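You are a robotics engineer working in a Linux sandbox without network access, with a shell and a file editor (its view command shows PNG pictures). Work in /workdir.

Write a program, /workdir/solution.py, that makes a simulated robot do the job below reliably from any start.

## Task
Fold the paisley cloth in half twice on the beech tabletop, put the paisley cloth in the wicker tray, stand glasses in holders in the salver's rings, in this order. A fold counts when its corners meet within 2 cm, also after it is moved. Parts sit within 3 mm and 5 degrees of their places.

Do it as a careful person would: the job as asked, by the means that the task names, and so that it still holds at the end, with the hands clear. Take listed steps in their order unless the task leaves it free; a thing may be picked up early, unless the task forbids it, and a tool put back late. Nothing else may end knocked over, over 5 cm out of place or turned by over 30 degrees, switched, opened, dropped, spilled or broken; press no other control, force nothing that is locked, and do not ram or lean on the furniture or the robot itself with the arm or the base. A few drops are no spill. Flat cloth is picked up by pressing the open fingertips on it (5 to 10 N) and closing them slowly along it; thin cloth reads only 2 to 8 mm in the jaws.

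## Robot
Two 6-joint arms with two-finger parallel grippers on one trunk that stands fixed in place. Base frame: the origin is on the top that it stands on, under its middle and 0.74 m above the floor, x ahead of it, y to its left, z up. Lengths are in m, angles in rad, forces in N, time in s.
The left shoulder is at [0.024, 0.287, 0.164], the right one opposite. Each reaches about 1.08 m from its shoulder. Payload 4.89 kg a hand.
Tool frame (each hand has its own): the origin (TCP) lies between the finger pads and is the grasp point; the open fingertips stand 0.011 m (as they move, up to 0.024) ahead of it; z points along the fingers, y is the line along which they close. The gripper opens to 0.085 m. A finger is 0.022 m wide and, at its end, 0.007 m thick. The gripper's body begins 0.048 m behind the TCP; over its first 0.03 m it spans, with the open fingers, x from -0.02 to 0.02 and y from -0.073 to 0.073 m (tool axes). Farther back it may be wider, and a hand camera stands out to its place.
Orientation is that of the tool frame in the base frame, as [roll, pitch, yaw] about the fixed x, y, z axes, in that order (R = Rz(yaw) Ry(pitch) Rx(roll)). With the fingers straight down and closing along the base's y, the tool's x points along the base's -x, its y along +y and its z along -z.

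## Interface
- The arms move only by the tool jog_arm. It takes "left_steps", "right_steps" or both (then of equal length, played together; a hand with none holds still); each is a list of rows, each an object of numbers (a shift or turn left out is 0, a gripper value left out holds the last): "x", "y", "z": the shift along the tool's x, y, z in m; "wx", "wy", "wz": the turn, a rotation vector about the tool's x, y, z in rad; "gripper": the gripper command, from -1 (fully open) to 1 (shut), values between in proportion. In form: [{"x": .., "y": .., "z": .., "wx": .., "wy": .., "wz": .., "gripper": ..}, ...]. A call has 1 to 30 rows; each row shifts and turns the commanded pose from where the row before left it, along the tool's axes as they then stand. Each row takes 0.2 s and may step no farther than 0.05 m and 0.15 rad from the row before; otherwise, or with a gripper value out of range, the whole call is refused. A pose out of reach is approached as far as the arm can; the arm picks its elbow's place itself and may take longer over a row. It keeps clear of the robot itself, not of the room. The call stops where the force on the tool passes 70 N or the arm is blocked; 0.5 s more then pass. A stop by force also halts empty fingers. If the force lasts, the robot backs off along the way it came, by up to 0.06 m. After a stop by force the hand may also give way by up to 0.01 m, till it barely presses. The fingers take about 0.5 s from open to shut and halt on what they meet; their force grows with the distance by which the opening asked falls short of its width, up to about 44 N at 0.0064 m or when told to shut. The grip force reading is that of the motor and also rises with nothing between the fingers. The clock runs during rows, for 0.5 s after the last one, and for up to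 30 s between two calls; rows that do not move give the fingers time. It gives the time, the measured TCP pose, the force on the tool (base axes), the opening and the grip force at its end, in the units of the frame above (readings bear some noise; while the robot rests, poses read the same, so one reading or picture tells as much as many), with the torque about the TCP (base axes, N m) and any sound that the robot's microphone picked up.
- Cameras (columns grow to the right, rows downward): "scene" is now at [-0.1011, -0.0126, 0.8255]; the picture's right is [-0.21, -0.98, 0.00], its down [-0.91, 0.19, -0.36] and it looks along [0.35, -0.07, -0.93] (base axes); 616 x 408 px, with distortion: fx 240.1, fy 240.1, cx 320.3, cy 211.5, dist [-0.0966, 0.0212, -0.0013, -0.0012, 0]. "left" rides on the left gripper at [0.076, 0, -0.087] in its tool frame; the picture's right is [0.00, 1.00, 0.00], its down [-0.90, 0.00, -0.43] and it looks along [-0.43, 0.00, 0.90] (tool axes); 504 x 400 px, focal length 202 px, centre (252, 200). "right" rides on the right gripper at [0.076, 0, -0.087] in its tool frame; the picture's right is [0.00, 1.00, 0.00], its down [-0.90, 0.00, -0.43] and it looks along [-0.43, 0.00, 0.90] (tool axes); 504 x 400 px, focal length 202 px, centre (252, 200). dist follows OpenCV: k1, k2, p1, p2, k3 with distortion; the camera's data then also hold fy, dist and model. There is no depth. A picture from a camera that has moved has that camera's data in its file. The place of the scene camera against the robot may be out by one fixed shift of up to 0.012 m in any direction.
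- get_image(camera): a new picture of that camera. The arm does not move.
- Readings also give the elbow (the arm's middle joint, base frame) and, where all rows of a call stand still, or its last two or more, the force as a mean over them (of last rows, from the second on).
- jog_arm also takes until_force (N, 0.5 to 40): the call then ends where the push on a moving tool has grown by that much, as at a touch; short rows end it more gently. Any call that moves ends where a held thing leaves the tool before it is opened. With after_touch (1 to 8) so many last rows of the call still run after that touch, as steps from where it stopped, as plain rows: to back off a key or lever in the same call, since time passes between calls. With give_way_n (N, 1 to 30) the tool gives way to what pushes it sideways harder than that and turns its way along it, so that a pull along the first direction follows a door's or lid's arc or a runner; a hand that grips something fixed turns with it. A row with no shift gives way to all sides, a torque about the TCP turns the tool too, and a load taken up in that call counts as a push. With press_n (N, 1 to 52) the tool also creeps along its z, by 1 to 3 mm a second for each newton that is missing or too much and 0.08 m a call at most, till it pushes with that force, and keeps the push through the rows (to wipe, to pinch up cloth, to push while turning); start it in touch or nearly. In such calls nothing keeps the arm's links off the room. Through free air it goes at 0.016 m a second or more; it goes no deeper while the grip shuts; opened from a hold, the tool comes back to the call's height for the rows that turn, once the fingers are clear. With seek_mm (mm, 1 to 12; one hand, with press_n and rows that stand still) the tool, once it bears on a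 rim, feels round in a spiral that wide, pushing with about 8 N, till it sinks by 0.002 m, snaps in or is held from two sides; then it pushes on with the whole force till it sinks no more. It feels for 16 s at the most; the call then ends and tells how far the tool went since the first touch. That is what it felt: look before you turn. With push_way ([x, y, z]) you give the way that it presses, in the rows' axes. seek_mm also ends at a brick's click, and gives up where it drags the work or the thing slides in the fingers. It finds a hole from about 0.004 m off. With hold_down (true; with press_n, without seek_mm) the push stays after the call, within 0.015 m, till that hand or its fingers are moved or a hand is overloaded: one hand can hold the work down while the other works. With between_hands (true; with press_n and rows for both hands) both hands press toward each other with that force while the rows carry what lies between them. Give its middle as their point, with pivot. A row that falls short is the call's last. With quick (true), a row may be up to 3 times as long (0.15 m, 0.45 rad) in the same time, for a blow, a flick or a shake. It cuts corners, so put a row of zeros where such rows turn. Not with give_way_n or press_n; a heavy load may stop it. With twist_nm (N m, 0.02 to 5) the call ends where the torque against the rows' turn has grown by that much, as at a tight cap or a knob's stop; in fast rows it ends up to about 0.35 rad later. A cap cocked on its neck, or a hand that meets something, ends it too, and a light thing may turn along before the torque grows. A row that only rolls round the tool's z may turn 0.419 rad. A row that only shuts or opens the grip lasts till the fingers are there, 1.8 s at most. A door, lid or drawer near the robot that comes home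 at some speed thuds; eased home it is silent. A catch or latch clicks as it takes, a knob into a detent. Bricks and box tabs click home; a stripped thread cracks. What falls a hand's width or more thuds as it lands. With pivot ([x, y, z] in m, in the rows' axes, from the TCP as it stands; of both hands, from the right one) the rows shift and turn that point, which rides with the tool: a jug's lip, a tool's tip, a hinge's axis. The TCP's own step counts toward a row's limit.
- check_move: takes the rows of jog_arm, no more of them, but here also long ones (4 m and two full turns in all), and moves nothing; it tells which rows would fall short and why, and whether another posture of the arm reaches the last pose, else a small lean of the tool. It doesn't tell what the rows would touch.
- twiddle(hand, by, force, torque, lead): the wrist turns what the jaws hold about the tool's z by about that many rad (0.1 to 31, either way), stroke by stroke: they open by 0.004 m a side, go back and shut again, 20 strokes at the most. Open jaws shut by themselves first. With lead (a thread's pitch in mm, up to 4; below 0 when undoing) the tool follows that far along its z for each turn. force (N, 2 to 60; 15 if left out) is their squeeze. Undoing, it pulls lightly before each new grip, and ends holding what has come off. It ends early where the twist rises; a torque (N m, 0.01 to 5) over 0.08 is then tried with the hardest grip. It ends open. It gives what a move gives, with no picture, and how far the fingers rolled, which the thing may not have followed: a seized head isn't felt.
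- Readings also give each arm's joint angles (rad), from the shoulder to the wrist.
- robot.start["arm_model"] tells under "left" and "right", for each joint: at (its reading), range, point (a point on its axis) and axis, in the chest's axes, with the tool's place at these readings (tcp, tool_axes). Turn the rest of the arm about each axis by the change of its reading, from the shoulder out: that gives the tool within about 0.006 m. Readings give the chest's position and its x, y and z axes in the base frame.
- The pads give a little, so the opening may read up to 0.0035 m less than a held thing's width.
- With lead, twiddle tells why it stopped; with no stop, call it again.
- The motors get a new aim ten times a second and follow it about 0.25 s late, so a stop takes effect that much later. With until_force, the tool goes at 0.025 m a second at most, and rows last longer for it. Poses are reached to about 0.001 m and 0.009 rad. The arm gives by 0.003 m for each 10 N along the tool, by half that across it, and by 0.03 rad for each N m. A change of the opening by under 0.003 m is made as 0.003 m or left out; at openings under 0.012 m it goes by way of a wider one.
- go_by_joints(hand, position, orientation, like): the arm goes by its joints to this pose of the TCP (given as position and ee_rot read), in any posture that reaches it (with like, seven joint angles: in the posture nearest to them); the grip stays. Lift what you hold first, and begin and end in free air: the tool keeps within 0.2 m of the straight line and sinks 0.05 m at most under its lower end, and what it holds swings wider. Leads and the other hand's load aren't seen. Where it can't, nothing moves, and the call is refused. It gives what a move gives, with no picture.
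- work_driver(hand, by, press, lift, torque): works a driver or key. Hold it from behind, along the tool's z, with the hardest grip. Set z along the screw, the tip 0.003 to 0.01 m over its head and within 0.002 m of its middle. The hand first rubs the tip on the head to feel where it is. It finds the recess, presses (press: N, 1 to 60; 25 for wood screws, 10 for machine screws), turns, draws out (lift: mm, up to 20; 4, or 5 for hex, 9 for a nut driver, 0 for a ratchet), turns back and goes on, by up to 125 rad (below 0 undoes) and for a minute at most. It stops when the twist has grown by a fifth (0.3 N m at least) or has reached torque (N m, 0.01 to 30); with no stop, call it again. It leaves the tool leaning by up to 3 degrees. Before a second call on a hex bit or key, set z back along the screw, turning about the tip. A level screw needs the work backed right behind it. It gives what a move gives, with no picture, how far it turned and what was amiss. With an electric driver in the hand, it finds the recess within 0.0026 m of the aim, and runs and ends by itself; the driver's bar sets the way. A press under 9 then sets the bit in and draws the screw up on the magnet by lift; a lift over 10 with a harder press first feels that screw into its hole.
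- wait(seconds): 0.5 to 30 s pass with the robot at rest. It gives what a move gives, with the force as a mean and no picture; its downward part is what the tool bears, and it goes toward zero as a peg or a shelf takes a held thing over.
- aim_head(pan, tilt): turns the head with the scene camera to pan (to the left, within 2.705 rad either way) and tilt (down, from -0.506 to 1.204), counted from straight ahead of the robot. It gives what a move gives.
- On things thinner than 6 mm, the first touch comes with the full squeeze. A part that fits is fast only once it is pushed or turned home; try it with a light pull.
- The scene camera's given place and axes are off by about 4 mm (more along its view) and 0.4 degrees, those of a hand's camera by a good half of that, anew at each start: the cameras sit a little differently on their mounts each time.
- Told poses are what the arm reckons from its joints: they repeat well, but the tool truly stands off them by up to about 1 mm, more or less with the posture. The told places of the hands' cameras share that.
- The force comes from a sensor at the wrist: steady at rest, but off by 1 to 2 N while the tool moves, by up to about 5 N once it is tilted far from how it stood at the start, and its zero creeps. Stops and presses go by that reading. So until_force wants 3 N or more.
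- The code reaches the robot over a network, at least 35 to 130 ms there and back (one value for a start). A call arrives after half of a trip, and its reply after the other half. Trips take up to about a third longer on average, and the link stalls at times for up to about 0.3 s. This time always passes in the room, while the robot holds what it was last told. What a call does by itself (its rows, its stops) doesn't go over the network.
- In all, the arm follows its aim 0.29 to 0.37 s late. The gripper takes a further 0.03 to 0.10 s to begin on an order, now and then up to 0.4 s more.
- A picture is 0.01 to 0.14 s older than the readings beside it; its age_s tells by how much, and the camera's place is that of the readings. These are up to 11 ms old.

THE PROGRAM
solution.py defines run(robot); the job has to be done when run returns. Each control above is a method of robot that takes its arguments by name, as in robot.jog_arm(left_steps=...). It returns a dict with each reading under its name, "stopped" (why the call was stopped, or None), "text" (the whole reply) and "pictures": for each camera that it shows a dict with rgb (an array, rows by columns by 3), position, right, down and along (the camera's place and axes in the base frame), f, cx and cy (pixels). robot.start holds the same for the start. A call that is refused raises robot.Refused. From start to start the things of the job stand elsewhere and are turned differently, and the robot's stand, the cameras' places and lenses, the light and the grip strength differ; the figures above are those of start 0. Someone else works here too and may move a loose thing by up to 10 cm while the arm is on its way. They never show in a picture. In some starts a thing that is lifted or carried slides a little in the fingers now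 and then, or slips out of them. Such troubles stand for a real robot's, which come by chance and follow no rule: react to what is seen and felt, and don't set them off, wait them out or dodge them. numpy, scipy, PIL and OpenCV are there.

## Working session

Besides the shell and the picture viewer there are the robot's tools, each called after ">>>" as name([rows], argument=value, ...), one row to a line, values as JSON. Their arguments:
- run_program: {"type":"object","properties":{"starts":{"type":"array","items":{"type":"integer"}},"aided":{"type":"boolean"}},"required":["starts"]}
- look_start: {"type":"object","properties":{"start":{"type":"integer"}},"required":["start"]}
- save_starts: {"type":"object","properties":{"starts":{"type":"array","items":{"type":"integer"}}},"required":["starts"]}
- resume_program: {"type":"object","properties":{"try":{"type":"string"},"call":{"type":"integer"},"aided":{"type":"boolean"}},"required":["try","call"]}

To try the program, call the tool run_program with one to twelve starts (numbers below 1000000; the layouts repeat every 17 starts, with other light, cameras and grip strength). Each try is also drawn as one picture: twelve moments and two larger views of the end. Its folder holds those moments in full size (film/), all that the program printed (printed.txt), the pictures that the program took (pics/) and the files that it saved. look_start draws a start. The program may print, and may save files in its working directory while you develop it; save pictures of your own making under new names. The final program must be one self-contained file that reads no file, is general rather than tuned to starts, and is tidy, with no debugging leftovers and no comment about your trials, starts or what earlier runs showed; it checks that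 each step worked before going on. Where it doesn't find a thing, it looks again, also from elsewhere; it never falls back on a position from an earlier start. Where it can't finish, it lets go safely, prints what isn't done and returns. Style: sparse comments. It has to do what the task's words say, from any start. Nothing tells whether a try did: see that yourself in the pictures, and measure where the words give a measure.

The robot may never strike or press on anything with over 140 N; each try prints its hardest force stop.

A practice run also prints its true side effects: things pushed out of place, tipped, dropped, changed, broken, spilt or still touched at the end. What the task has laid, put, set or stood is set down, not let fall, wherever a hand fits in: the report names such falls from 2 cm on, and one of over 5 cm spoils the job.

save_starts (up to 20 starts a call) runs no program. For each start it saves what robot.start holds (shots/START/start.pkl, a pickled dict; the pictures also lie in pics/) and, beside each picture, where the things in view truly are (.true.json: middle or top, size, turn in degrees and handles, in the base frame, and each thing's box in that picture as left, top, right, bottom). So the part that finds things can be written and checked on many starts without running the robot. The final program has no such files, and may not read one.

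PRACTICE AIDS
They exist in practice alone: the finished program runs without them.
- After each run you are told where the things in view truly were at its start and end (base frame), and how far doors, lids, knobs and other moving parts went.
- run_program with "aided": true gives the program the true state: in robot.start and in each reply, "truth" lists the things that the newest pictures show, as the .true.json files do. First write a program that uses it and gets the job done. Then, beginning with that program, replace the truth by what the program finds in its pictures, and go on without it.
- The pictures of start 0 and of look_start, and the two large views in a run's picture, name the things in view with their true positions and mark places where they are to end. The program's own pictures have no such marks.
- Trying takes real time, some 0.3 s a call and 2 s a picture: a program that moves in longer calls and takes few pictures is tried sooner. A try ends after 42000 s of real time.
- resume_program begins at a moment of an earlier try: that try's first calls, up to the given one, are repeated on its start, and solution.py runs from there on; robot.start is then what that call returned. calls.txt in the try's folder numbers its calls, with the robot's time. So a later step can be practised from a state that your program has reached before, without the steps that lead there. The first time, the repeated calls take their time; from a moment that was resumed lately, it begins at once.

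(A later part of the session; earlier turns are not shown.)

```bash
cd /workdir && cat dev/p3_cloth.py
```

```text
# ---------------------------------------------------------------- the cloth

@dataclass
class Table:
    """The table's edge on the right hand's side: u runs along it away from the robot, v into the table."""
    u: np.ndarray
    v: np.ndarray
    edge: float

    def point(self, along, overhang):
        return along * self.u + (self.edge - overhang) * self.v


@dataclass
class Strip:
    """The cloth after one fold, by hand: its top corners, those below them, the border's widths and its outline."""
    tops: dict
    bottoms: dict
    rims: dict
    outlines: dict


def level_axes(pose, ahead, turns=4):
    """Of the axes of a level thing, the one nearest to ahead, and the one to its left."""
    u = extreme(toward(pose[3] + np.arange(turns) * 2 * np.pi / turns), ahead)
    return u, np.cross(Z, u)


def find_table(rig, cloth):
    u, v = level_axes(cloth, cloth[:3], 2)
    for reach in (0.0, 0.06, -0.06):
        start = cloth[:3] - CLOTH[1] / 2 * v + reach * u
        views = [rig.look_down('right', start + inside * v, 0.24, heading(v)) for inside in (0.04, -0.03)]
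        point, outward, contrast = table_edge(views, start, -v)
        if contrast > 0.2:
            return Table(np.cross(Z, outward), -outward, -point @ outward)
    raise Trouble("the table's edge was not found")


def top_corner(field, u, outward, rim):
    """The corner of the top layer."""
    return extreme(field, u + outward) + rim @ [u, outward]


def outer_corner(border, u, outward):
    """The corner of the smallest box round all layers."""
    near = border[apart(border, extreme(border, u + outward)) < 0.075]
    return (near @ u).max() * u + (near @ outward).max() * outward


def skew(border, u, outward):
    """How much the outward side of the cloth gains along u."""
    stations = (border @ u).max() - np.arange(0.02, 0.14, 0.01)
    slices = [border[abs(border @ u - station) < 0.006] for station in stations]
    side = np.array([extreme(points, outward) for points in slices if len(points)])
    return np.arctan(np.polyfit(side @ u, side @ outward, 1)[0]) if len(side) > 5 else 0.0


def bear(rig, hands, force, rows):
    """Creeps down until every hand is felt to press."""
    for _ in range(5):
        rig.follow({hand: [rig.pose(hand)] * rows for hand in hands}, press_n=force)
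        if min(rig.state[f'{hand}_force'][2] for hand in hands) > 0.65 * force:
            return


def press(rig, grips):
    """Sets open fingertips on the cloth; gives the height at which each hand's came to rest."""
    poses = {hand: Pose(spot + 0.014 * Z - fingertip(opening) * axes[:, 2], axes, opening)
             for hand, (spot, axes, opening) in grips.items()}
    rig.travel({hand: pose.moved(0.05 * Z, pose.opening) for hand, pose in poses.items()})
    rig.follow({hand: [pose] for hand, pose in poses.items()})
    bear(rig, poses, PRESS, 8)
    return {hand: rig.pose(hand).tcp[2] - fingertip(pose.opening) for hand, pose in poses.items()}


def lift(rig, hands, by=0.07):
    rig.follow({hand: [rig.pose(hand).moved(by * Z)] for hand in hands})


def holds_cloth(rig, hand):
    return rig.shut[hand] and CLOTH_HELD < rig.opening(hand) < 0.014


def pinch(rig, hands):
    """Closes pressed fingers slowly; those that catch nothing open and rise."""
    rig.grip(hands, [*np.linspace(PINCH_OPEN - 0.005, 0, 9), 0], press_n=PRESS)
    missed = [hand for hand in hands if not holds_cloth(rig, hand)]
    if missed:
        rig.follow({hand: [rig.pose(hand).moved(0.005 * Z, 0.02), rig.pose(hand).moved(0.05 * Z)] for hand in missed})
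    return missed


def drag(rig, grips, pivot, goal, angle):
    """Slides and turns the cloth under pressed fingertips, so that pivot comes to goal."""
    press(rig, grips)
    ways = {}
    for hand, (spot, axes, _) in grips.items():
        start = rig.pose(hand).tcp + pivot - spot
        ways[hand] = [Pose(start + slid * (goal - pivot) + spin @ (spot - pivot), spin @ axes)
                      for slid, spin in ((0.3, turn(Z, angle / 2)), (0.7, turn(Z, angle)), (1, turn(Z, angle)))]
    rig.follow(ways, step=0.015, press_n=DRAG_PRESS)
    lift(rig, grips)


def arc(start, end, axes, hinge, angle, parts):
    """Poses that carry a gripped edge over a fold."""
    crown = 0.41 * apart(start, end) * Z
    return [by_tip(start + (end - start) * s + crown * np.sin(np.pi * s), turn(hinge, angle * s) @ axes) for s in parts]


def near_corners(cloth):
    u, v = level_axes(cloth, cloth[:3], 2)
    return {hand: cloth[:3] - CLOTH[0] / 2 * u + side * CLOTH[1] / 2 * v for hand, side in SIDE.items()}


def pinch_near_corners(rig, cloth):
    """Pinches up both near corners; gives the cloth's axes and the widths of its border at each."""
    u, v = level_axes(cloth, cloth[:3], 2)
    corners, free, rims = near_corners(cloth), list(SIDE), {}
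    for _ in range(8):
        axes = {hand: turn(v, -0.04) @ down(heading(SIDE[hand] * v)) for hand in free}
        rig.travel({hand: Pose(corners[hand] - SIDE[hand] * 0.04 * v + 0.15 * Z, axes[hand], PINCH_OPEN) for hand in free})
        grips, strayed = {}, 0
        for hand in free:
            outward = SIDE[hand] * v
            border, field = cloth_print(rig.look(hand), corners[hand], 0.16)
            corner = extreme(border, outward - u)
            strayed, corners[hand] = max(strayed, apart(corner, corners[hand])), corner
            edge = extreme(border[abs((corner - border) @ outward - PINCH_SIDE) < 0.011], -u)
            grips[hand] = (corner + ((edge - corner) @ u + PINCH_DEPTH) * u - PINCH_SIDE * outward, axes[hand], PINCH_OPEN)
            rims[hand] = np.clip((corner - extreme(field, outward - u)) @ np.c_[-u, outward], BORDER - 0.01, BORDER + 0.01)
        if strayed > 0.025:
            v = unit(corners['left'] - corners['right'])
            u = np.cross(v, Z)
        elif max(press(rig, grips).values()) > 0.004 and len(free) == 2:
            lift(rig, free)
            drag(rig, {hand: (spot + 0.2 * u - SIDE[hand] * 0.03 * v, down(heading(SIDE[hand] * v)), 0.07)
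                       for hand, (spot, _, _) in grips.items()}, cloth[:3], cloth[:3] + 0.028 * u, 0)
            corners = {hand: corner + 0.028 * u for hand, corner in corners.items()}
        else:
            free = pinch(rig, free)
        if not free:
            return u, v, rims
    raise Trouble('the corners of the cloth could not be pinched up')


def mirrored(points, near, far):
    """Where points come to lie in the fold that best takes the near corners to the far ones."""
    sweep = far['left'] + far['right'] - near['left'] - near['right']
    line = far['left'] + near['left'] - far['right'] - near['right']
    ahead = unit(CLOTH[0] * sweep + CLOTH[1] * np.cross(line, Z))
    crease = np.mean([*near.values(), *far.values()], 0)
    return {hand: point + 2 * (crease - point) @ ahead * ahead for hand, point in points.items()}


def unroll(rig, ahead):
    """The rear finger pins the cloth while the other opens, so that the pinched pleat falls flat."""
    poses = {hand: rig.pose(hand) for hand in SIDE}
    rig.follow({hand: [by_finger(pose.tip, pose.axes, opening, ahead) for opening in np.linspace(0.006, 0.048, 8)]
                for hand, pose in poses.items()}, press_n=PIN_PRESS)
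    lift(rig, SIDE)


def shifted(points, before, after):
    """Points that have gone along with a pair of corners."""
    spin = turn(Z, heading(after['left'] - after['right']) - heading(before['left'] - before['right']))
    return {hand: sum(after.values()) / 2 + spin @ (point - sum(before.values()) / 2) for hand, point in points.items()}


def first_fold(rig, cloth):
    """Lays the near edge on the far edge, and lifts it again if the lower layer has shifted in the landing."""
    u, v, rims = pinch_near_corners(rig, cloth)
    held = {hand: rig.pose(hand) for hand in SIDE}
    tips = {hand: flat(pose.tip) for hand, pose in held.items()}
    near = {hand: tips[hand] - PLEAT * u + side * PINCH_SIDE * v for hand, side in SIDE.items()}
    far = {hand: corner + CLOTH[0] * u for hand, corner in near.items()}

    def carry(parts):
        rig.follow({hand: arc(tips[hand] + 0.002 * Z, end + 0.012 * Z, held[hand].axes, v, PINCH_TILT, parts / 16)
                    for hand, end in mirrored(tips, near, far).items()})

    def far_corners():
        return {hand: border_corner(rig.look(hand), far[hand], u + side * v) for hand, side in SIDE.items()}
    carry(np.r_[1:11, 10])
    far = far_corners()
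    for landings_left in (2, 1, 0):
        carry(np.r_[11:17, 16])
        lift(rig, SIDE, -0.005)
        bear(rig, SIDE, PIN_PRESS, 4)
        aimed, far = far, far_corners()
        if not landings_left or max(apart(aimed[hand], far[hand]) for hand in SIDE) < FOLD_GOOD:
            break
        lift(rig, SIDE, 0.025)
        carry(np.r_[13, 12, 11, 10, 10])
        far = far_corners()
        tips, near = shifted(tips, aimed, far), shifted(near, aimed, far)
    unroll(rig, u)
    prints = {hand: cloth_print(rig.look_down(hand, far[hand] - 0.03 * u, 0.22, heading(side * v)), far[hand], 0.17)
              for hand, side in SIDE.items()}
    tops = {hand: top_corner(prints[hand][1], u, side * v, rims[hand]) for hand, side in SIDE.items()}
    if max(apart(tops[hand], far[hand]) for hand in SIDE) > FOLD_BAD:
        raise Trouble('the corners of the first fold do not meet')
    return Strip(tops, far, rims, {hand: prints[hand][0] for hand in SIDE})


def clamp_axes(table, tilt):
    return turn(table.u, tilt) @ down(heading(-table.u))


def under_edge(table, along, opening):
    """The hand from beyond the table, its jaws astride the top and the lower fingertip near the table's side."""
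    return by_finger(table.point(along, 0.005) + (0.002 - 0.48 * opening) * Z, clamp_axes(table, CLAMP_TILT), opening, Z)


def clamp_way(rig, table, along):
    pose = under_edge(table, along, 0.07)
    return rig.route('right', pose.moved(0.08 * Z - 0.1 * table.v, 0.07)) + [pose.moved(-0.08 * table.v), pose]


def clamp_place(rig, table, farthest):
    """How far along the edge the cloth's far side may lie for the right hand to get at it."""
    for along in farthest - np.arange(0, 0.2, 0.015):
        if rig.reaches({'right': clamp_way(rig, table, along - 0.025)}):
            return along
    raise Trouble("the right hand cannot work at the table's edge")


def clamp(rig, table, along):
    """Takes all layers by their faces where they stand over the table's edge; the arm leads the faster fingers."""
    rig.move('right', *clamp_way(rig, table, along))
    stages = [under_edge(table, along, opening) for opening in (0.052, 0.035, 0.018)]
    stages.append(by_tip(table.point(along, 0) + 0.003 * Z, clamp_axes(table, CLAMP_TILT), 0))
    rig.move('right', *(pose for stage in stages for pose in (stage.moved(0), stage.moved(0), stage)), stages[-1], stages[-1])
    if holds_cloth(rig, 'right'):
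        return stages[-1]
    rig.move('right', stages[-1].moved(0, 0.05), stages[-1].moved(0), stages[-1].moved(-0.08 * table.v))
    return None


def clamp_overhang(rig, table, corner, inset):
    """Sees that the right far corner overhangs as it should and clamps near it; gives the hand's pose and the top field."""
    u, v = table.u, table.v
    for slack in (0.004, 0.005, 0.007, 0.007, 0.01, 0.01):
        view = rig.look_down('right', corner - 0.04 * u, 0.23, heading(-u), 0.03)
        border, field = cloth_print(view, corner - 0.05 * u, 0.17)
        corner, askew = outer_corner(border, u, -v), skew(border, u, -v)
        goal = table.point(clamp_place(rig, table, corner @ u), OVERHANG)
        if apart(corner, goal) > slack:
            grip = (corner - 0.075 * u + 0.08 * v, down(heading(-v)), 0.06)
            drag(rig, {'right': grip}, corner, goal, askew * (abs(askew) > 0.06))
            corner = goal
            continue
        pose = clamp(rig, table, corner @ u - inset)
        if pose:
            return pose.moved(0), field
    raise Trouble("the cloth could not be clamped at the table's edge")


def hinge_lag(strip, across, length):
    """By how much the corners at the first crease would fall short when the open corners meet."""
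    return sum(outer_corner(strip.outlines[hand], -across, side * length) - (strip.tops[hand] + strip.bottoms[hand]) / 2
               for hand, side in SIDE.items()) @ length


def second_fold(rig, table, strip):
    """Slides the strip's right end over the edge, clamps it and lays it on the left end; gives the packet's open corner."""
    u, v = table.u, table.v
    length = unit(strip.tops['left'] - strip.tops['right'])
    across, angle = np.cross(length, Z), wrap(heading(v) - heading(length))
    gaps = {hand: turn(Z, angle) @ (strip.tops[hand] - strip.bottoms[hand]) for hand in SIDE}
    lead = 0.002 * u + np.clip(hinge_lag(strip, across, length), -0.016, 0.016) * (v / 2 + u / 4)
    corner = outer_corner(strip.outlines['right'], across, -length)
    goal = table.point(clamp_place(rig, table, corner @ u - 0.05), OVERHANG)
    drag(rig, {hand: (strip.tops[hand] - 0.075 * across - side * 0.085 * length, down(heading(side * length)), 0.07)
               for hand, side in SIDE.items()}, corner, goal, angle)
    rig.park('left')
    pose, field = clamp_overhang(rig, table, goal, 0.047)
    corner = top_corner(field, u, -v, strip.rims['right']) - gaps['right'] / 2
    reach, target = flat(pose.tip) - corner, corner + CLOTH[1] * v

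    def carry(parts):
        end = target + reach @ u * u - reach @ v * v + lead + 0.017 * Z
        rig.move('right', *arc(pose.tip, end, pose.axes, u, -CLAMP_TILT - np.radians(28), parts / 18))
    carry(np.r_[1:13, 12])
    field = cloth_print(rig.look('right'), target - 0.02 * (u + v), 0.1)[1]
    target = top_corner(field, u, v, strip.rims['left']) - gaps['left'] / 2
    carry(np.r_[13:19])
    pose = rig.pose('right')
    rig.move('right', pose.moved(0, 0.016), pose.moved(0.035 * v + 0.005 * Z), pose.moved(0.05 * v + 0.05 * Z),
             by_tip(pose.tip + 0.02 * v + 0.1 * Z, clamp_axes(table, 0)), step=0.02)
    view = rig.look_down('right', target - 0.04 * u, 0.23, heading(-u), 0.03)
    border, field = cloth_print(view, target - 0.06 * (u + v), 0.17)
    if apart(top_corner(field, u, v, strip.rims['right']), target + lead) > FOLD_BAD:
        raise Trouble('the corners of the second fold do not meet')
    return outer_corner(border, u, v)


def lay_way(rig, tray, along):
    """Poses that trail the hanging packet into the tray over its left rim, leaning toward the arm's base where they must."""
    a, b = level_axes(tray, along)
    way = []
    for ahead, height, tilt in LAY_DOWN:
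        tip = tray[:3] + (STOW_INSET - CLOTH[0] / 4) * a + ahead * b + height * Z
        out = unit(flat(tip) - rig.base['right'])
        for lean in np.arange(0, 0.5, 0.08):
            pose = by_tip(tip, turn(np.cross(out, Z), lean) @ turn(a, np.radians(tilt)) @ down(heading(-a)))
            if rig.reaches({'right': way + [pose.moved(0.012 * out)]}):
                break
        way.append(pose)
    return way


def stow(rig, table, corner, tray):
    """Turns the packet's open end over the edge, clamps it there and lays it in the tray while the left hand watches."""
    u, v = table.u, table.v
    half = np.array(CLOTH) / 4
    middle = corner - half @ [u, v]
    goal = table.point(middle @ u - 0.02, OVERHANG - 0.012 - half[1])
    drag(rig, {'right': (middle, down(heading(-v)), 0.05)}, middle, goal, -np.pi)
    pose, _ = clamp_overhang(rig, table, goal + half @ [u, -v], CLOTH[0] / 2 - STOW_INSET)
    for _ in range(2):
        seen = THE_TRAY.near([rig.look_down('left', tray[:3] + 0.24 * v, 0.38, heading(-u), 0.06)], tray)
        if seen is not None:
            tray = seen
            break
        tray = locate(rig, 'left', THE_TRAY, tray, avoid=[goal])
    else:
        rig.park('left')
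    rig.move('right', by_tip(pose.tip + 0.06 * Z, clamp_axes(table, np.radians(58))),
             by_tip(pose.tip + 0.24 * Z + 0.08 * v, clamp_axes(table, np.radians(50))), step=0.03)
    for _ in range(3):
        way = lay_way(rig, tray, u)
        rig.move('right', way[0], way[0], step=0.03)
        seen = THE_TRAY.near([rig.look('left')], tray)
        if seen is None or apart(seen[:3], tray[:3]) < 0.01:
            break
        tray = seen
    rig.move('right', *way[1:], step=0.02)
    pose, (a, b) = rig.pose('right'), level_axes(tray, u)
    rig.move('right', pose.moved(0, 0.022), pose.moved(0.006 * Z - 0.02 * b), pose.moved(0.05 * Z - 0.035 * b),
             pose.moved(0.12 * Z - 0.035 * b - 0.05 * a), step=0.02)
    rig.park('right')
    view = rig.look_down('left', tray[:3], 0.33, heading(-a), 0.05)
    if (abs((cloth_print(view, tray[:3], 0.2)[0] - tray[:3]) @ np.c_[a, b]) > np.array(TRAY[:2]) / 2 + 0.01).any():
        raise Trouble('the cloth does not lie inside the tray')


def fold_and_stow(rig, cloth, tray):
    rig.calibrate('right', cloth[:3])
    table = find_table(rig, cloth)
    stow(rig, table, second_fold(rig, table, first_fold(rig, cloth)), tray)
```

```bash
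cd /workdir && cat dev/p4_glass.py
```

```text
# ---------------------------------------------------------------- the glasses

@dataclass
class Seat:
    """Where a cup's foot is to rest, which way the cup is to point, and how high the wall round that place is."""
    kind: str
    foot: np.ndarray
    axis: np.ndarray
    wall: float = 0.0
    row: np.ndarray = None


@dataclass
class Bench:
    """What the last survey showed."""
    salver: np.ndarray
    cups: list
    views: list

    @property
    def rings(self):
        return self.salver[:3] + RING_PITCH * np.outer([-1, 0, 1], toward(self.salver[3]))

    def at(self, point):
        return next((cup for cup in self.cups if apart(cup.middle, point) < 0.02 and cup.tilt < 35), None)

    def ring_of(self, cup):
        return next((ring for ring in self.rings if self.at(ring) is cup), None)

    def without(self, cup):
        return [other for other in self.cups if other is not cup]

    def askew(self, cup):
        """Whether a cup is at a ring without sitting in it."""
        ring = self.ring_of(cup)
        return ring is not None and (apart(cup.top, ring) > ASKEW[cup.kind] or cup.kind == 'holder' and cup.tilt > 7)

    def around(self, cup):
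        """What is in the way when a cup is moved; a glass in a ring hides its holder."""
        ring = self.ring_of(cup)
        hides = ring is not None and cup.kind == 'glass'
        return self.without(cup) + ([Cup('holder', ring + (RING_FLOOR + HEIGHT['holder']) * Z, Z, 0, [])] if hides else [])

    def loose(self, kind):
        return [cup for cup in self.cups if cup.kind == kind and self.ring_of(cup) is None]

    def lacks(self, kind, least=CUP_SEEN):
        """Whether fewer cups of a kind are accounted for than there are rings."""
        seen = [cup for cup in self.cups if cup.kind == kind and cup.score > least]
        hidden = [cup for cup in map(self.at, self.rings) if cup and cup.kind != kind and kind == 'holder']
        return len(seen + hidden) < RINGS

    def add(self, cups):
        """Takes in new candidates; at a ring whose gold is hidden a poorer fit will do."""
        for cup in cups:
            rings = [ring for ring in self.rings if apart(cup.middle, ring) < 0.02 and cup.tilt < 35]
            cup.score += 0.12 * any(max(gold_shown(view, ring) for view in cup.views) < 0.6 for ring in rings)
        self.cups = distinct(self.cups + cups)


def two_views(rig, spot, height):
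    bearing = heading(spot - rig.base['left'])
    return [rig.look_down('left', spot, height + more, bearing + roll, 0.045) for roll, more in ((3.7, 0), (2.2, 0.03))]


def study(rig, bench, cup):
    """Replaces a doubtful or lying cup by what it turns out to be from near by."""
    with suppress(Trouble):
        views = cup.views + two_views(rig, cup.middle, 0.22)
        ring, bench.cups = bench.ring_of(cup), bench.without(cup)
        bench.add([fit_any_way(views, cup.kind, cup.top, cup.axis)] + ([] if ring is None else ring_cups(views, ring)))
        for lying in (False, True):
            bench.add(find_cups(views, cup.kind, cup.middle, 0.05, lying, 3))


def survey(rig, salver, middle):
    """Finds the salver and all cups, looking further afield while some are missing."""
    rig.park('right')
    views = two_views(rig, middle, 0.3)
    pose = THE_SALVER.near(views, salver)
    bench = Bench(locate(rig, 'left', THE_SALVER, salver) if pose is None else pose, [], views)
    for spot in [middle, bench.salver[:3], *(middle + 0.22 * toward(np.radians([45, 205, 105, -15, 155])))]:
        try:
            views = views if spot is middle else two_views(rig, spot, 0.3)
        except Trouble:
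            continue
        for ring in bench.rings:
            bench.add(ring_cups(views, ring))
        for kind, lying in (('glass', False), ('holder', False), ('glass', True), ('holder', True)):
            if bench.lacks(kind, CUP_SURE if kind == 'glass' or not lying else CUP_SEEN):
                bench.add(find_cups(views, kind, spot, 0.21, lying))
        for cup in [cup for cup in bench.cups if cup.views is views and (cup.score < CUP_SURE or cup.tilt > 45 or bench.askew(cup))]:
            study(rig, bench, cup)
        if not any(map(bench.lacks, HEIGHT)):
            break
    for cup in bench.cups:
        cup.handle = find_handle(cup) if cup.kind == 'holder' else None
    return bench


def free_spots(rig, bench, cup, cloth):
    """Bare level places for a cup within easy reach of the left hand, the best first."""
    plan = ground(cup.middle, 0.36, 0.003, 0.004)
    rough, colours = [], []
    for view in bench.views:
        colours.append(cv2.GaussianBlur(np.log(view.at(view.rgb, plan) + 25), None, 1.0))
        slope = cv2.morphologyEx(colours[-1], cv2.MORPH_GRADIENT, np.ones((3, 3))).max(2) + 1 - view.at(view.clear, plan)
        rough.append(cv2.dilate(slope, cv2.getStructuringElement(cv2.MORPH_ELLIPSE, (17, 17))))
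    cost = np.min(rough, 0) + 0.5 * apart(plan, cup.middle) + 0.3 * (colours[0].mean(2) < np.median(colours[0]) - 0.5)
    keep_off = [(other.middle, 0.08) for other in bench.without(cup)] + [(ring, 0.09) for ring in bench.rings]
    keep_off += [(np.zeros(3), 0.13), (rig.base['right'], 0.19)]
    cost[((plan - bench.salver[:3]) @ unit(flat(-bench.salver[:3])) < 0.03) | (plan[..., 0] < 0.02)] = 9
    if cloth is not None:
        u, v = level_axes(cloth, cloth[:3], 2)
        cost[(abs((plan - cloth[:3]) @ np.c_[u, v]) < np.array(CLOTH) / 2 + 0.075).all(-1)] = 9
        keep_off += [(corner, 0.11) for corner in near_corners(cloth).values()]
    for point, distance in keep_off:
        cost[apart(plan, point) < distance] = 9
    return [flat(spot) for spot in peaks(plan.reshape(-1, 3), -cost.ravel(), 3, 0.06)]


def hand_balls(opening):
    """Balls (x, y, z, radius) that cover the gripper, in the tool's frame."""
    pad = opening / 2 + 0.0035
    half = [(x, pad, z, 0.004) for x in (-0.008, 0, 0.008) for z in (fingertip(opening) - 0.003, 0.003, -0.012)]
    half += [(0, pad + 0.009, -0.024, 0.01), (0, (pad + 0.07) / 2, -0.042, 0.012)]
    half += [(x, y, -0.06, 0.012) for x in (-0.008, 0.008) for y in (0.01, 0.035, 0.061)]
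    back = [(0, 0, -0.12, 0.045), (0, 0, -0.17, 0.045), (0.045, 0, -0.09, 0.018), (*CAMERA, 0.018)]
    return np.r_[half, np.multiply(half, [1, -1, 1, 1]), back]


def cup_balls(cup):
    rim = circle(RIM - 0.004, 12) @ swing(Z, cup.axis).T
    points = [cup.top - depth * cup.axis + rim for depth in np.linspace(0.004, HEIGHT[cup.kind] - 0.004, 5)]
    points = np.concatenate(points + ([] if cup.handle is None else [handle_line(cup, cup.handle)]))
    return np.c_[points, np.full(len(points), 0.004)]


def clearance(balls, poses, cups, floor, handles=()):
    """The least gap between balls that ride on the tool and the cups or the floor, for each pose."""
    points = np.array([pose.tcp + balls[:, :3] @ pose.axes.T for pose in poses])
    gaps = [points[..., 2] - floor]
    for cup in cups:
        along = (points - cup.middle) @ cup.axis
        wide = np.linalg.norm(points - cup.middle - along[..., None] * cup.axis, axis=-1) - RIM
        high = abs(along) - HEIGHT[cup.kind] / 2
        gaps.append(np.hypot(np.maximum(wide, 0), np.maximum(high, 0)) + np.minimum(np.maximum(wide, high), 0))
    for cup in [*cups, *handles]:
        if cup.handle is not None:
            gaps.append(np.linalg.norm(points[:, :, None] - handle_line(cup, cup.handle), axis=-1).min(-1) - 0.003)
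    return (np.min(gaps, 0) - balls[:, 3]).min(1)


def carried(cup, before, after):
    """The cup after the hand that holds it has gone from one pose to another."""
    spin = after.axes @ before.axes.T
    return replace(cup, top=after.tcp + spin @ (cup.top - before.tcp), axis=spin @ cup.axis,
                   handle=None if cup.handle is None else spin @ cup.handle)


def seated(cup, pose, seat):
    """The hand's pose that sets the cup it holds on the seat."""
    spin = swing(cup.axis, seat.axis)
    return Pose(seat.foot + spin @ (pose.tcp - cup.foot), spin @ pose.axes)


def awkwardness(rig, poses, others, floor, handles):
    """A cost for each pose of the open hand: crowded, leaning far, or turned badly where the right arm's base is near."""
    gap = np.min([clearance(hand_balls(GRASP_OPEN), [pose.moved(k * Z) for pose in poses], others, floor, handles)
                  for k in (0, 0.015, 0.03)], 0)
    off_base = flat(poses[0].tcp) - rig.base['right']
    cramped = np.interp(np.linalg.norm(off_base), [0.12, 0.19], [1, 0])
    x, y, z = np.transpose([pose.axes for pose in poses], (2, 1, 0))
    cost = 150 * np.maximum(0.008 - gap, 0) + 3 * abs(y[2])
    cost += (0.25 + 3 * cramped) * abs(np.arccos(np.clip(-z[2], -1, 1)) - np.radians(15 + 8 * cramped))
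    cost += 4 * cramped * abs(wrap(heading(x) - heading(off_base) + 0.15))
    return np.where(gap > -0.001, cost, np.inf)


def plan_grasp(rig, hand, cup, seat, others, known):
    """The hand's poses for taking a cup and for seating it: clear of its neighbours and within reach."""
    lying, stands = cup.tilt > 45, seat.axis[2] > 0.5
    leans = [0, 12, 22, 32] if not lying else [42, 52, 62, -55, -65] if stands else [65, 90, 115, -65, -90, -115]
    yaws = np.radians(np.arange(0, 360, 5))
    grips = np.array([down(yaw, lean) for lean, yaw in grid(np.radians(leans), yaws)])
    depth = 0.0125 if not lying else 0.025 if cup.kind == 'glass' else 0.017
    frames = [swing(Z, axis) @ turn(Z, heading(axis)) for axis in (cup.axis, seat.axis)]
    picks, puts = ([Pose(top - frame @ (depth * Z + 0.008 * grip[:, 2]), frame @ grip) for grip in grips]
                   for top, frame in zip((cup.top, seat.foot + HEIGHT[cup.kind] * seat.axis), frames))
    floor = cup_balls(cup)[:, 2].min() - (0.012 if lying else 0.004)
    pick_cost = awkwardness(rig, picks, others, floor, [cup])
    put_cost = awkwardness(rig, puts, others, 0.011 if stands else -0.008, [])
    turned = wrap(yaws - yaws[:, None])
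    pair_cost = 0.15 * abs(wrap(turned - heading(cup.axis))) * (not lying)
    if cup.handle is not None and seat.row is not None:
        askew = abs(toward(heading(cup.handle @ frames[0]) + turned) @ seat.row)
        pair_cost = pair_cost + np.where(askew < 0.8, askew, np.inf)

    def way(pose):
        return rig.route(hand, pose.moved(0.06 * Z, GRASP_OPEN)) + [pose]

    def within_reach(pose):
        key = hand, pose.tcp.tobytes(), pose.axes.tobytes()
        if key not in known:
            known[key] = rig.reaches({hand: way(pose)})
        return known[key]

    def likeness(k):
        return np.exp(((grips * grips[k]).sum((1, 2)) - 3) / 0.3 ** 2)
    for _ in range(60):
        cost = pick_cost.reshape(len(leans), -1, 1) + put_cost.reshape(len(leans), 1, -1) + pair_cost
        if np.isinf(cost.min()):
            break
        lean, i, j = np.unravel_index(np.argmin(cost), cost.shape)
        p, q = lean * len(yaws) + i, lean * len(yaws) + j
        if not within_reach(picks[p]):
            pick_cost += 0.5 * likeness(p)
            pick_cost[p] = np.inf
        elif not within_reach(puts[q]):
            put_cost += 0.4 * likeness(q)
            put_cost[q] = np.inf
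        else:
            carry = carry_way(rig, hand, cup, picks[p], puts[q], seat, others) + [puts[q]]
            swept = np.concatenate([cup_balls(carried(cup, picks[p], pose))[:, :3] for pose in carry[1:]])
            if min(apart(swept, rig.base['right']).min() - BASE_RADIUS, apart(swept, 0).min() - POST_RADIUS) < 0.008:
                pair_cost[abs(wrap(turned - turned[i, j])) < 0.15] += 0.5
            elif rig.reaches({hand: way(picks[p]) + carry}):
                return picks[p], puts[q]
            else:
                pick_cost += 0.2 * likeness(p)
                put_cost += 0.2 * likeness(q)
    return None


def carry_way(rig, hand, cup, pick, put, seat, others):
    """The lowest way from the pick to just above the seat on which nothing is brushed."""
    balls = cup_balls(cup)
    balls = np.r_[hand_balls(2 * RIM), np.c_[(balls[:, :3] - pick.tcp) @ pick.axes, balls[:, 3]]]
    hover = put.moved((seat.wall + 0.014) * Z)
    for height in hover.tcp[2] + np.arange(0, 0.13, 0.01):
        dense = rig.route(hand, hover, height, pick, 24)[:-1]
        if dense[0].tcp[2] > pick.tcp[2] + 0.012 and clearance(balls, dense, others, 0.011).min() > 0.008:
            break
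    return dense[::2] + [hover]


def look_again(view, cup):
    """Sharpens a cup's place from a near view, and sees that it is still there."""
    near = fit_cup([view], cup.kind, cup.top, cup.axis)
    if near.score < CUP_SEEN - 0.1 or apart(near.top, cup.top) > 0.007:
        raise Trouble(f'the {cup.kind} is no longer where it was')
    return replace(cup, top=fit_cup([view, view, *cup.views], cup.kind, cup.top, cup.axis).top)


def check_seat(rig, bench, seat, yaw):
    """The seat as it is seen from right above."""
    if seat.kind == 'table':
        return seat
    view = rig.look_down('left', seat.foot, 0.23, yaw, 0.02)
    if seat.kind == 'holder':
        return replace(seat, foot=flat(look_again(view, bench.at(seat.foot)).top) + seat.foot[2] * Z)
    pose = THE_SALVER.near([view], bench.salver)
    if pose is None or apart(pose[:3], bench.salver[:3]) > 0.007:
        raise Trouble('the salver is no longer where it was')
    rings = replace(bench, salver=THE_SALVER.fit([view, view, *bench.views], bench.salver, 0.001)[0]).rings
    return replace(seat, foot=rings[np.argmin(apart(rings, seat.foot))] + RING_FLOOR * Z)


def take(rig, hand, cup, pick):
    """Comes down on a cup, looking at it on the way, and grips it; gives the cup as last seen."""
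    rig.travel({hand: pick.moved(0.09 * Z, GRASP_OPEN)})
    for height in (0.09, 0.045):
        rig.move(hand, pick.moved(height * Z))
        near = look_again(rig.look(hand), cup)
        pick, cup = pick.moved(near.top - cup.top), near
    if rig.move(hand, pick.moved(0.04 * Z), pick, step=0.01, until_force=6) and rig.pose(hand).tcp[2] > pick.tcp[2] + 0.005:
        raise Trouble('the fingers met something on their way down')
    rig.grip([hand], [0.052, 0, 0])
    if not 0.036 < rig.opening(hand) < 0.051:
        raise Trouble('the fingers did not close on a cup')
    return cup


def lower_into(rig, hand, cup, seat):
    """Lowers the held cup until it rests, and tries a little to each side where it lands on the wall."""
    pose = rig.pose(hand)
    seen = fit_held(rig.look(hand, masked=False), cup, pose)
    slid = np.linalg.norm(seen.foot - cup.foot) > 0.005 and seen.score > CUP_SEEN
    first, second = (seated(guess, pose, seat) for guess in ((seen, cup) if slid else (cup, seen)))
    ahead = unit(flat(first.axes[:, 0]))
    tries = [first, second] + [first.moved(0.004 * step) for step in (ahead, -ahead, np.cross(Z, ahead), np.cross(ahead, Z))]

    def sink(put):
        rig.move(hand, put.moved((seat.wall + 0.012) * Z), step=0.02)
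        if not rig.move(hand, put.moved(-0.009 * Z), step=0.004, until_force=4):
            raise Trouble(f'the {cup.kind} met nothing where its seat was')
        return rig.pose(hand).tcp[2] - put.tcp[2]
    short = []
    for put in tries:
        short.append(sink(put))
        if not seat.wall or short[-1] < 0.45 * seat.wall:
            return
        lift(rig, [hand], 0.01)
    if min(short) > 0.015:
        raise Trouble(f'the {cup.kind} would not go into its seat')
    sink(tries[np.argmin(short)])


def means(rig, bench, cup, goal, cloth):
    """Hands and seats for a move: its goal, else a free spot, else one where a lying cup can be got at better."""
    if goal:
        yield 'left', goal
    spots = free_spots(rig, bench, cup, cloth)
    for hand in SIDE:
        yield from ((hand, Seat('table', spot, Z)) for spot in spots)
        if cup.tilt > 45 and cloth is None:
            for axis in toward(heading(spots[0] - rig.base['left']) + np.radians([70, -70])):
                yield hand, Seat('table', spots[0] + RIM * Z - HEIGHT[cup.kind] / 2 * axis, axis)


def transfer(rig, bench, cup, goal, cloth):
    """Moves a cup by the first means that will do; tells whether it went to its goal."""
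    others, known = bench.around(cup), {}
    for hand, seat in means(rig, bench, cup, goal, cloth):
        rig.park('right' if hand == 'left' else 'left')
        plan = plan_grasp(rig, hand, cup, seat, others, known)
        if plan:
            break
    else:
        raise Trouble(f'no way was found to move the {cup.kind}')
    pick, put = plan
    aim = check_seat(rig, bench, seat, heading(put.axes[:, 0]))
    cup = take(rig, hand, cup, pick)
    pick = rig.pose(hand)
    way = carry_way(rig, hand, cup, pick, put.moved(aim.foot - seat.foot), aim, others)
    try:
        rig.move(hand, *way, step=0.03)
        lower_into(rig, hand, carried(cup, pick, rig.pose(hand)), aim)
    except Trouble:
        if rig.opening(hand) > 0.03:
            reached = np.argmin([apart(pose.tcp, rig.pose(hand).tcp) for pose in way])
            rig.move(hand, *way[:max(reached, 1)][::-1], pick.moved(0.012 * Z), step=0.03)
        raise
    pose = rig.pose(hand)
    rig.move(hand, pose.moved(0, 0.054), pose.moved(0, 0.062), pose, pose.moved(0.07 * Z), step=0.02)
    return seat is goal


def next_move(rig, bench, failures):
    """The cup to move next and its goal, if it can go there at once; None when every ring has its glass."""
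    rings = sorted(bench.rings, key=lambda ring: apart(ring, rig.base['right']))
    moves = {'holder': [], 'glass': []}
    for ring in rings:
        cup = bench.at(ring)
        into_ring = Seat('ring', ring + RING_FLOOR * Z, Z, RING_WALL, toward(bench.salver[3]))
        if cup and bench.askew(cup):
            moves['holder'].append((cup, into_ring if cup.kind == 'holder' else None))
        elif not cup or cup.kind == 'holder':
            kind = 'glass' if cup else 'holder'
            goal = Seat('holder', flat(cup.top) + (RING_FLOOR + HOLDER_FLOOR) * Z, Z, HEIGHT['holder'] - HOLDER_FLOOR) if cup else into_ring
            loose = sorted(bench.loose(kind), key=lambda c: 0.05 * (c.tilt > 10) - apart(c.middle, rig.base['right']))
            moves[kind] += [(other, goal if other.tilt < 45 else None) for other in loose] or [None]
    moves = moves['holder'] + moves['glass']
    if moves and not any(moves):
        raise Trouble('a glass or a holder was not found')
    moves = [move for move in moves if move]
    return moves[failures // 2 % len(moves)] if moves else None


def work_middle(bench):
    points = np.array([cup.middle for cup in bench.cups] + list(bench.rings))
    (x, y), _ = cv2.minEnclosingCircle(np.float32(points[:, :2]))
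    return np.array([x, y, 0])


def persist(rig, bench, choose, cloth=None):
    """Makes the chosen move and surveys in turn, until there is none."""
    failures = 0
    for _ in range(22):
        try:
            move = choose(bench, failures)
            if not move:
                return bench
            failures = 0 if transfer(rig, bench, *move, cloth) else failures
        except Trouble as trouble:
            failures += 1
            if failures > 6:
                raise
            print(f'Trying again: {trouble}.')
            for hand in SIDE:
                rig.let_go(hand)
        bench = survey(rig, bench.salver, work_middle(bench))
    raise Trouble('the cups could not all be put in place')


def clear_cloth(rig, bench, cloth):
    """Stands any cup that lies on or against the cloth out of its way."""
    u, v = level_axes(cloth, cloth[:3], 2)

    def choose(bench, _):
        for cup in bench.cups:
            if (abs((cup_balls(cup)[:, :3] - cloth[:3]) @ np.c_[u, v]) < np.array(CLOTH) / 2 + 0.01).all(1).any():
                return cup, None
        return None
    return persist(rig, bench, choose, cloth)
```

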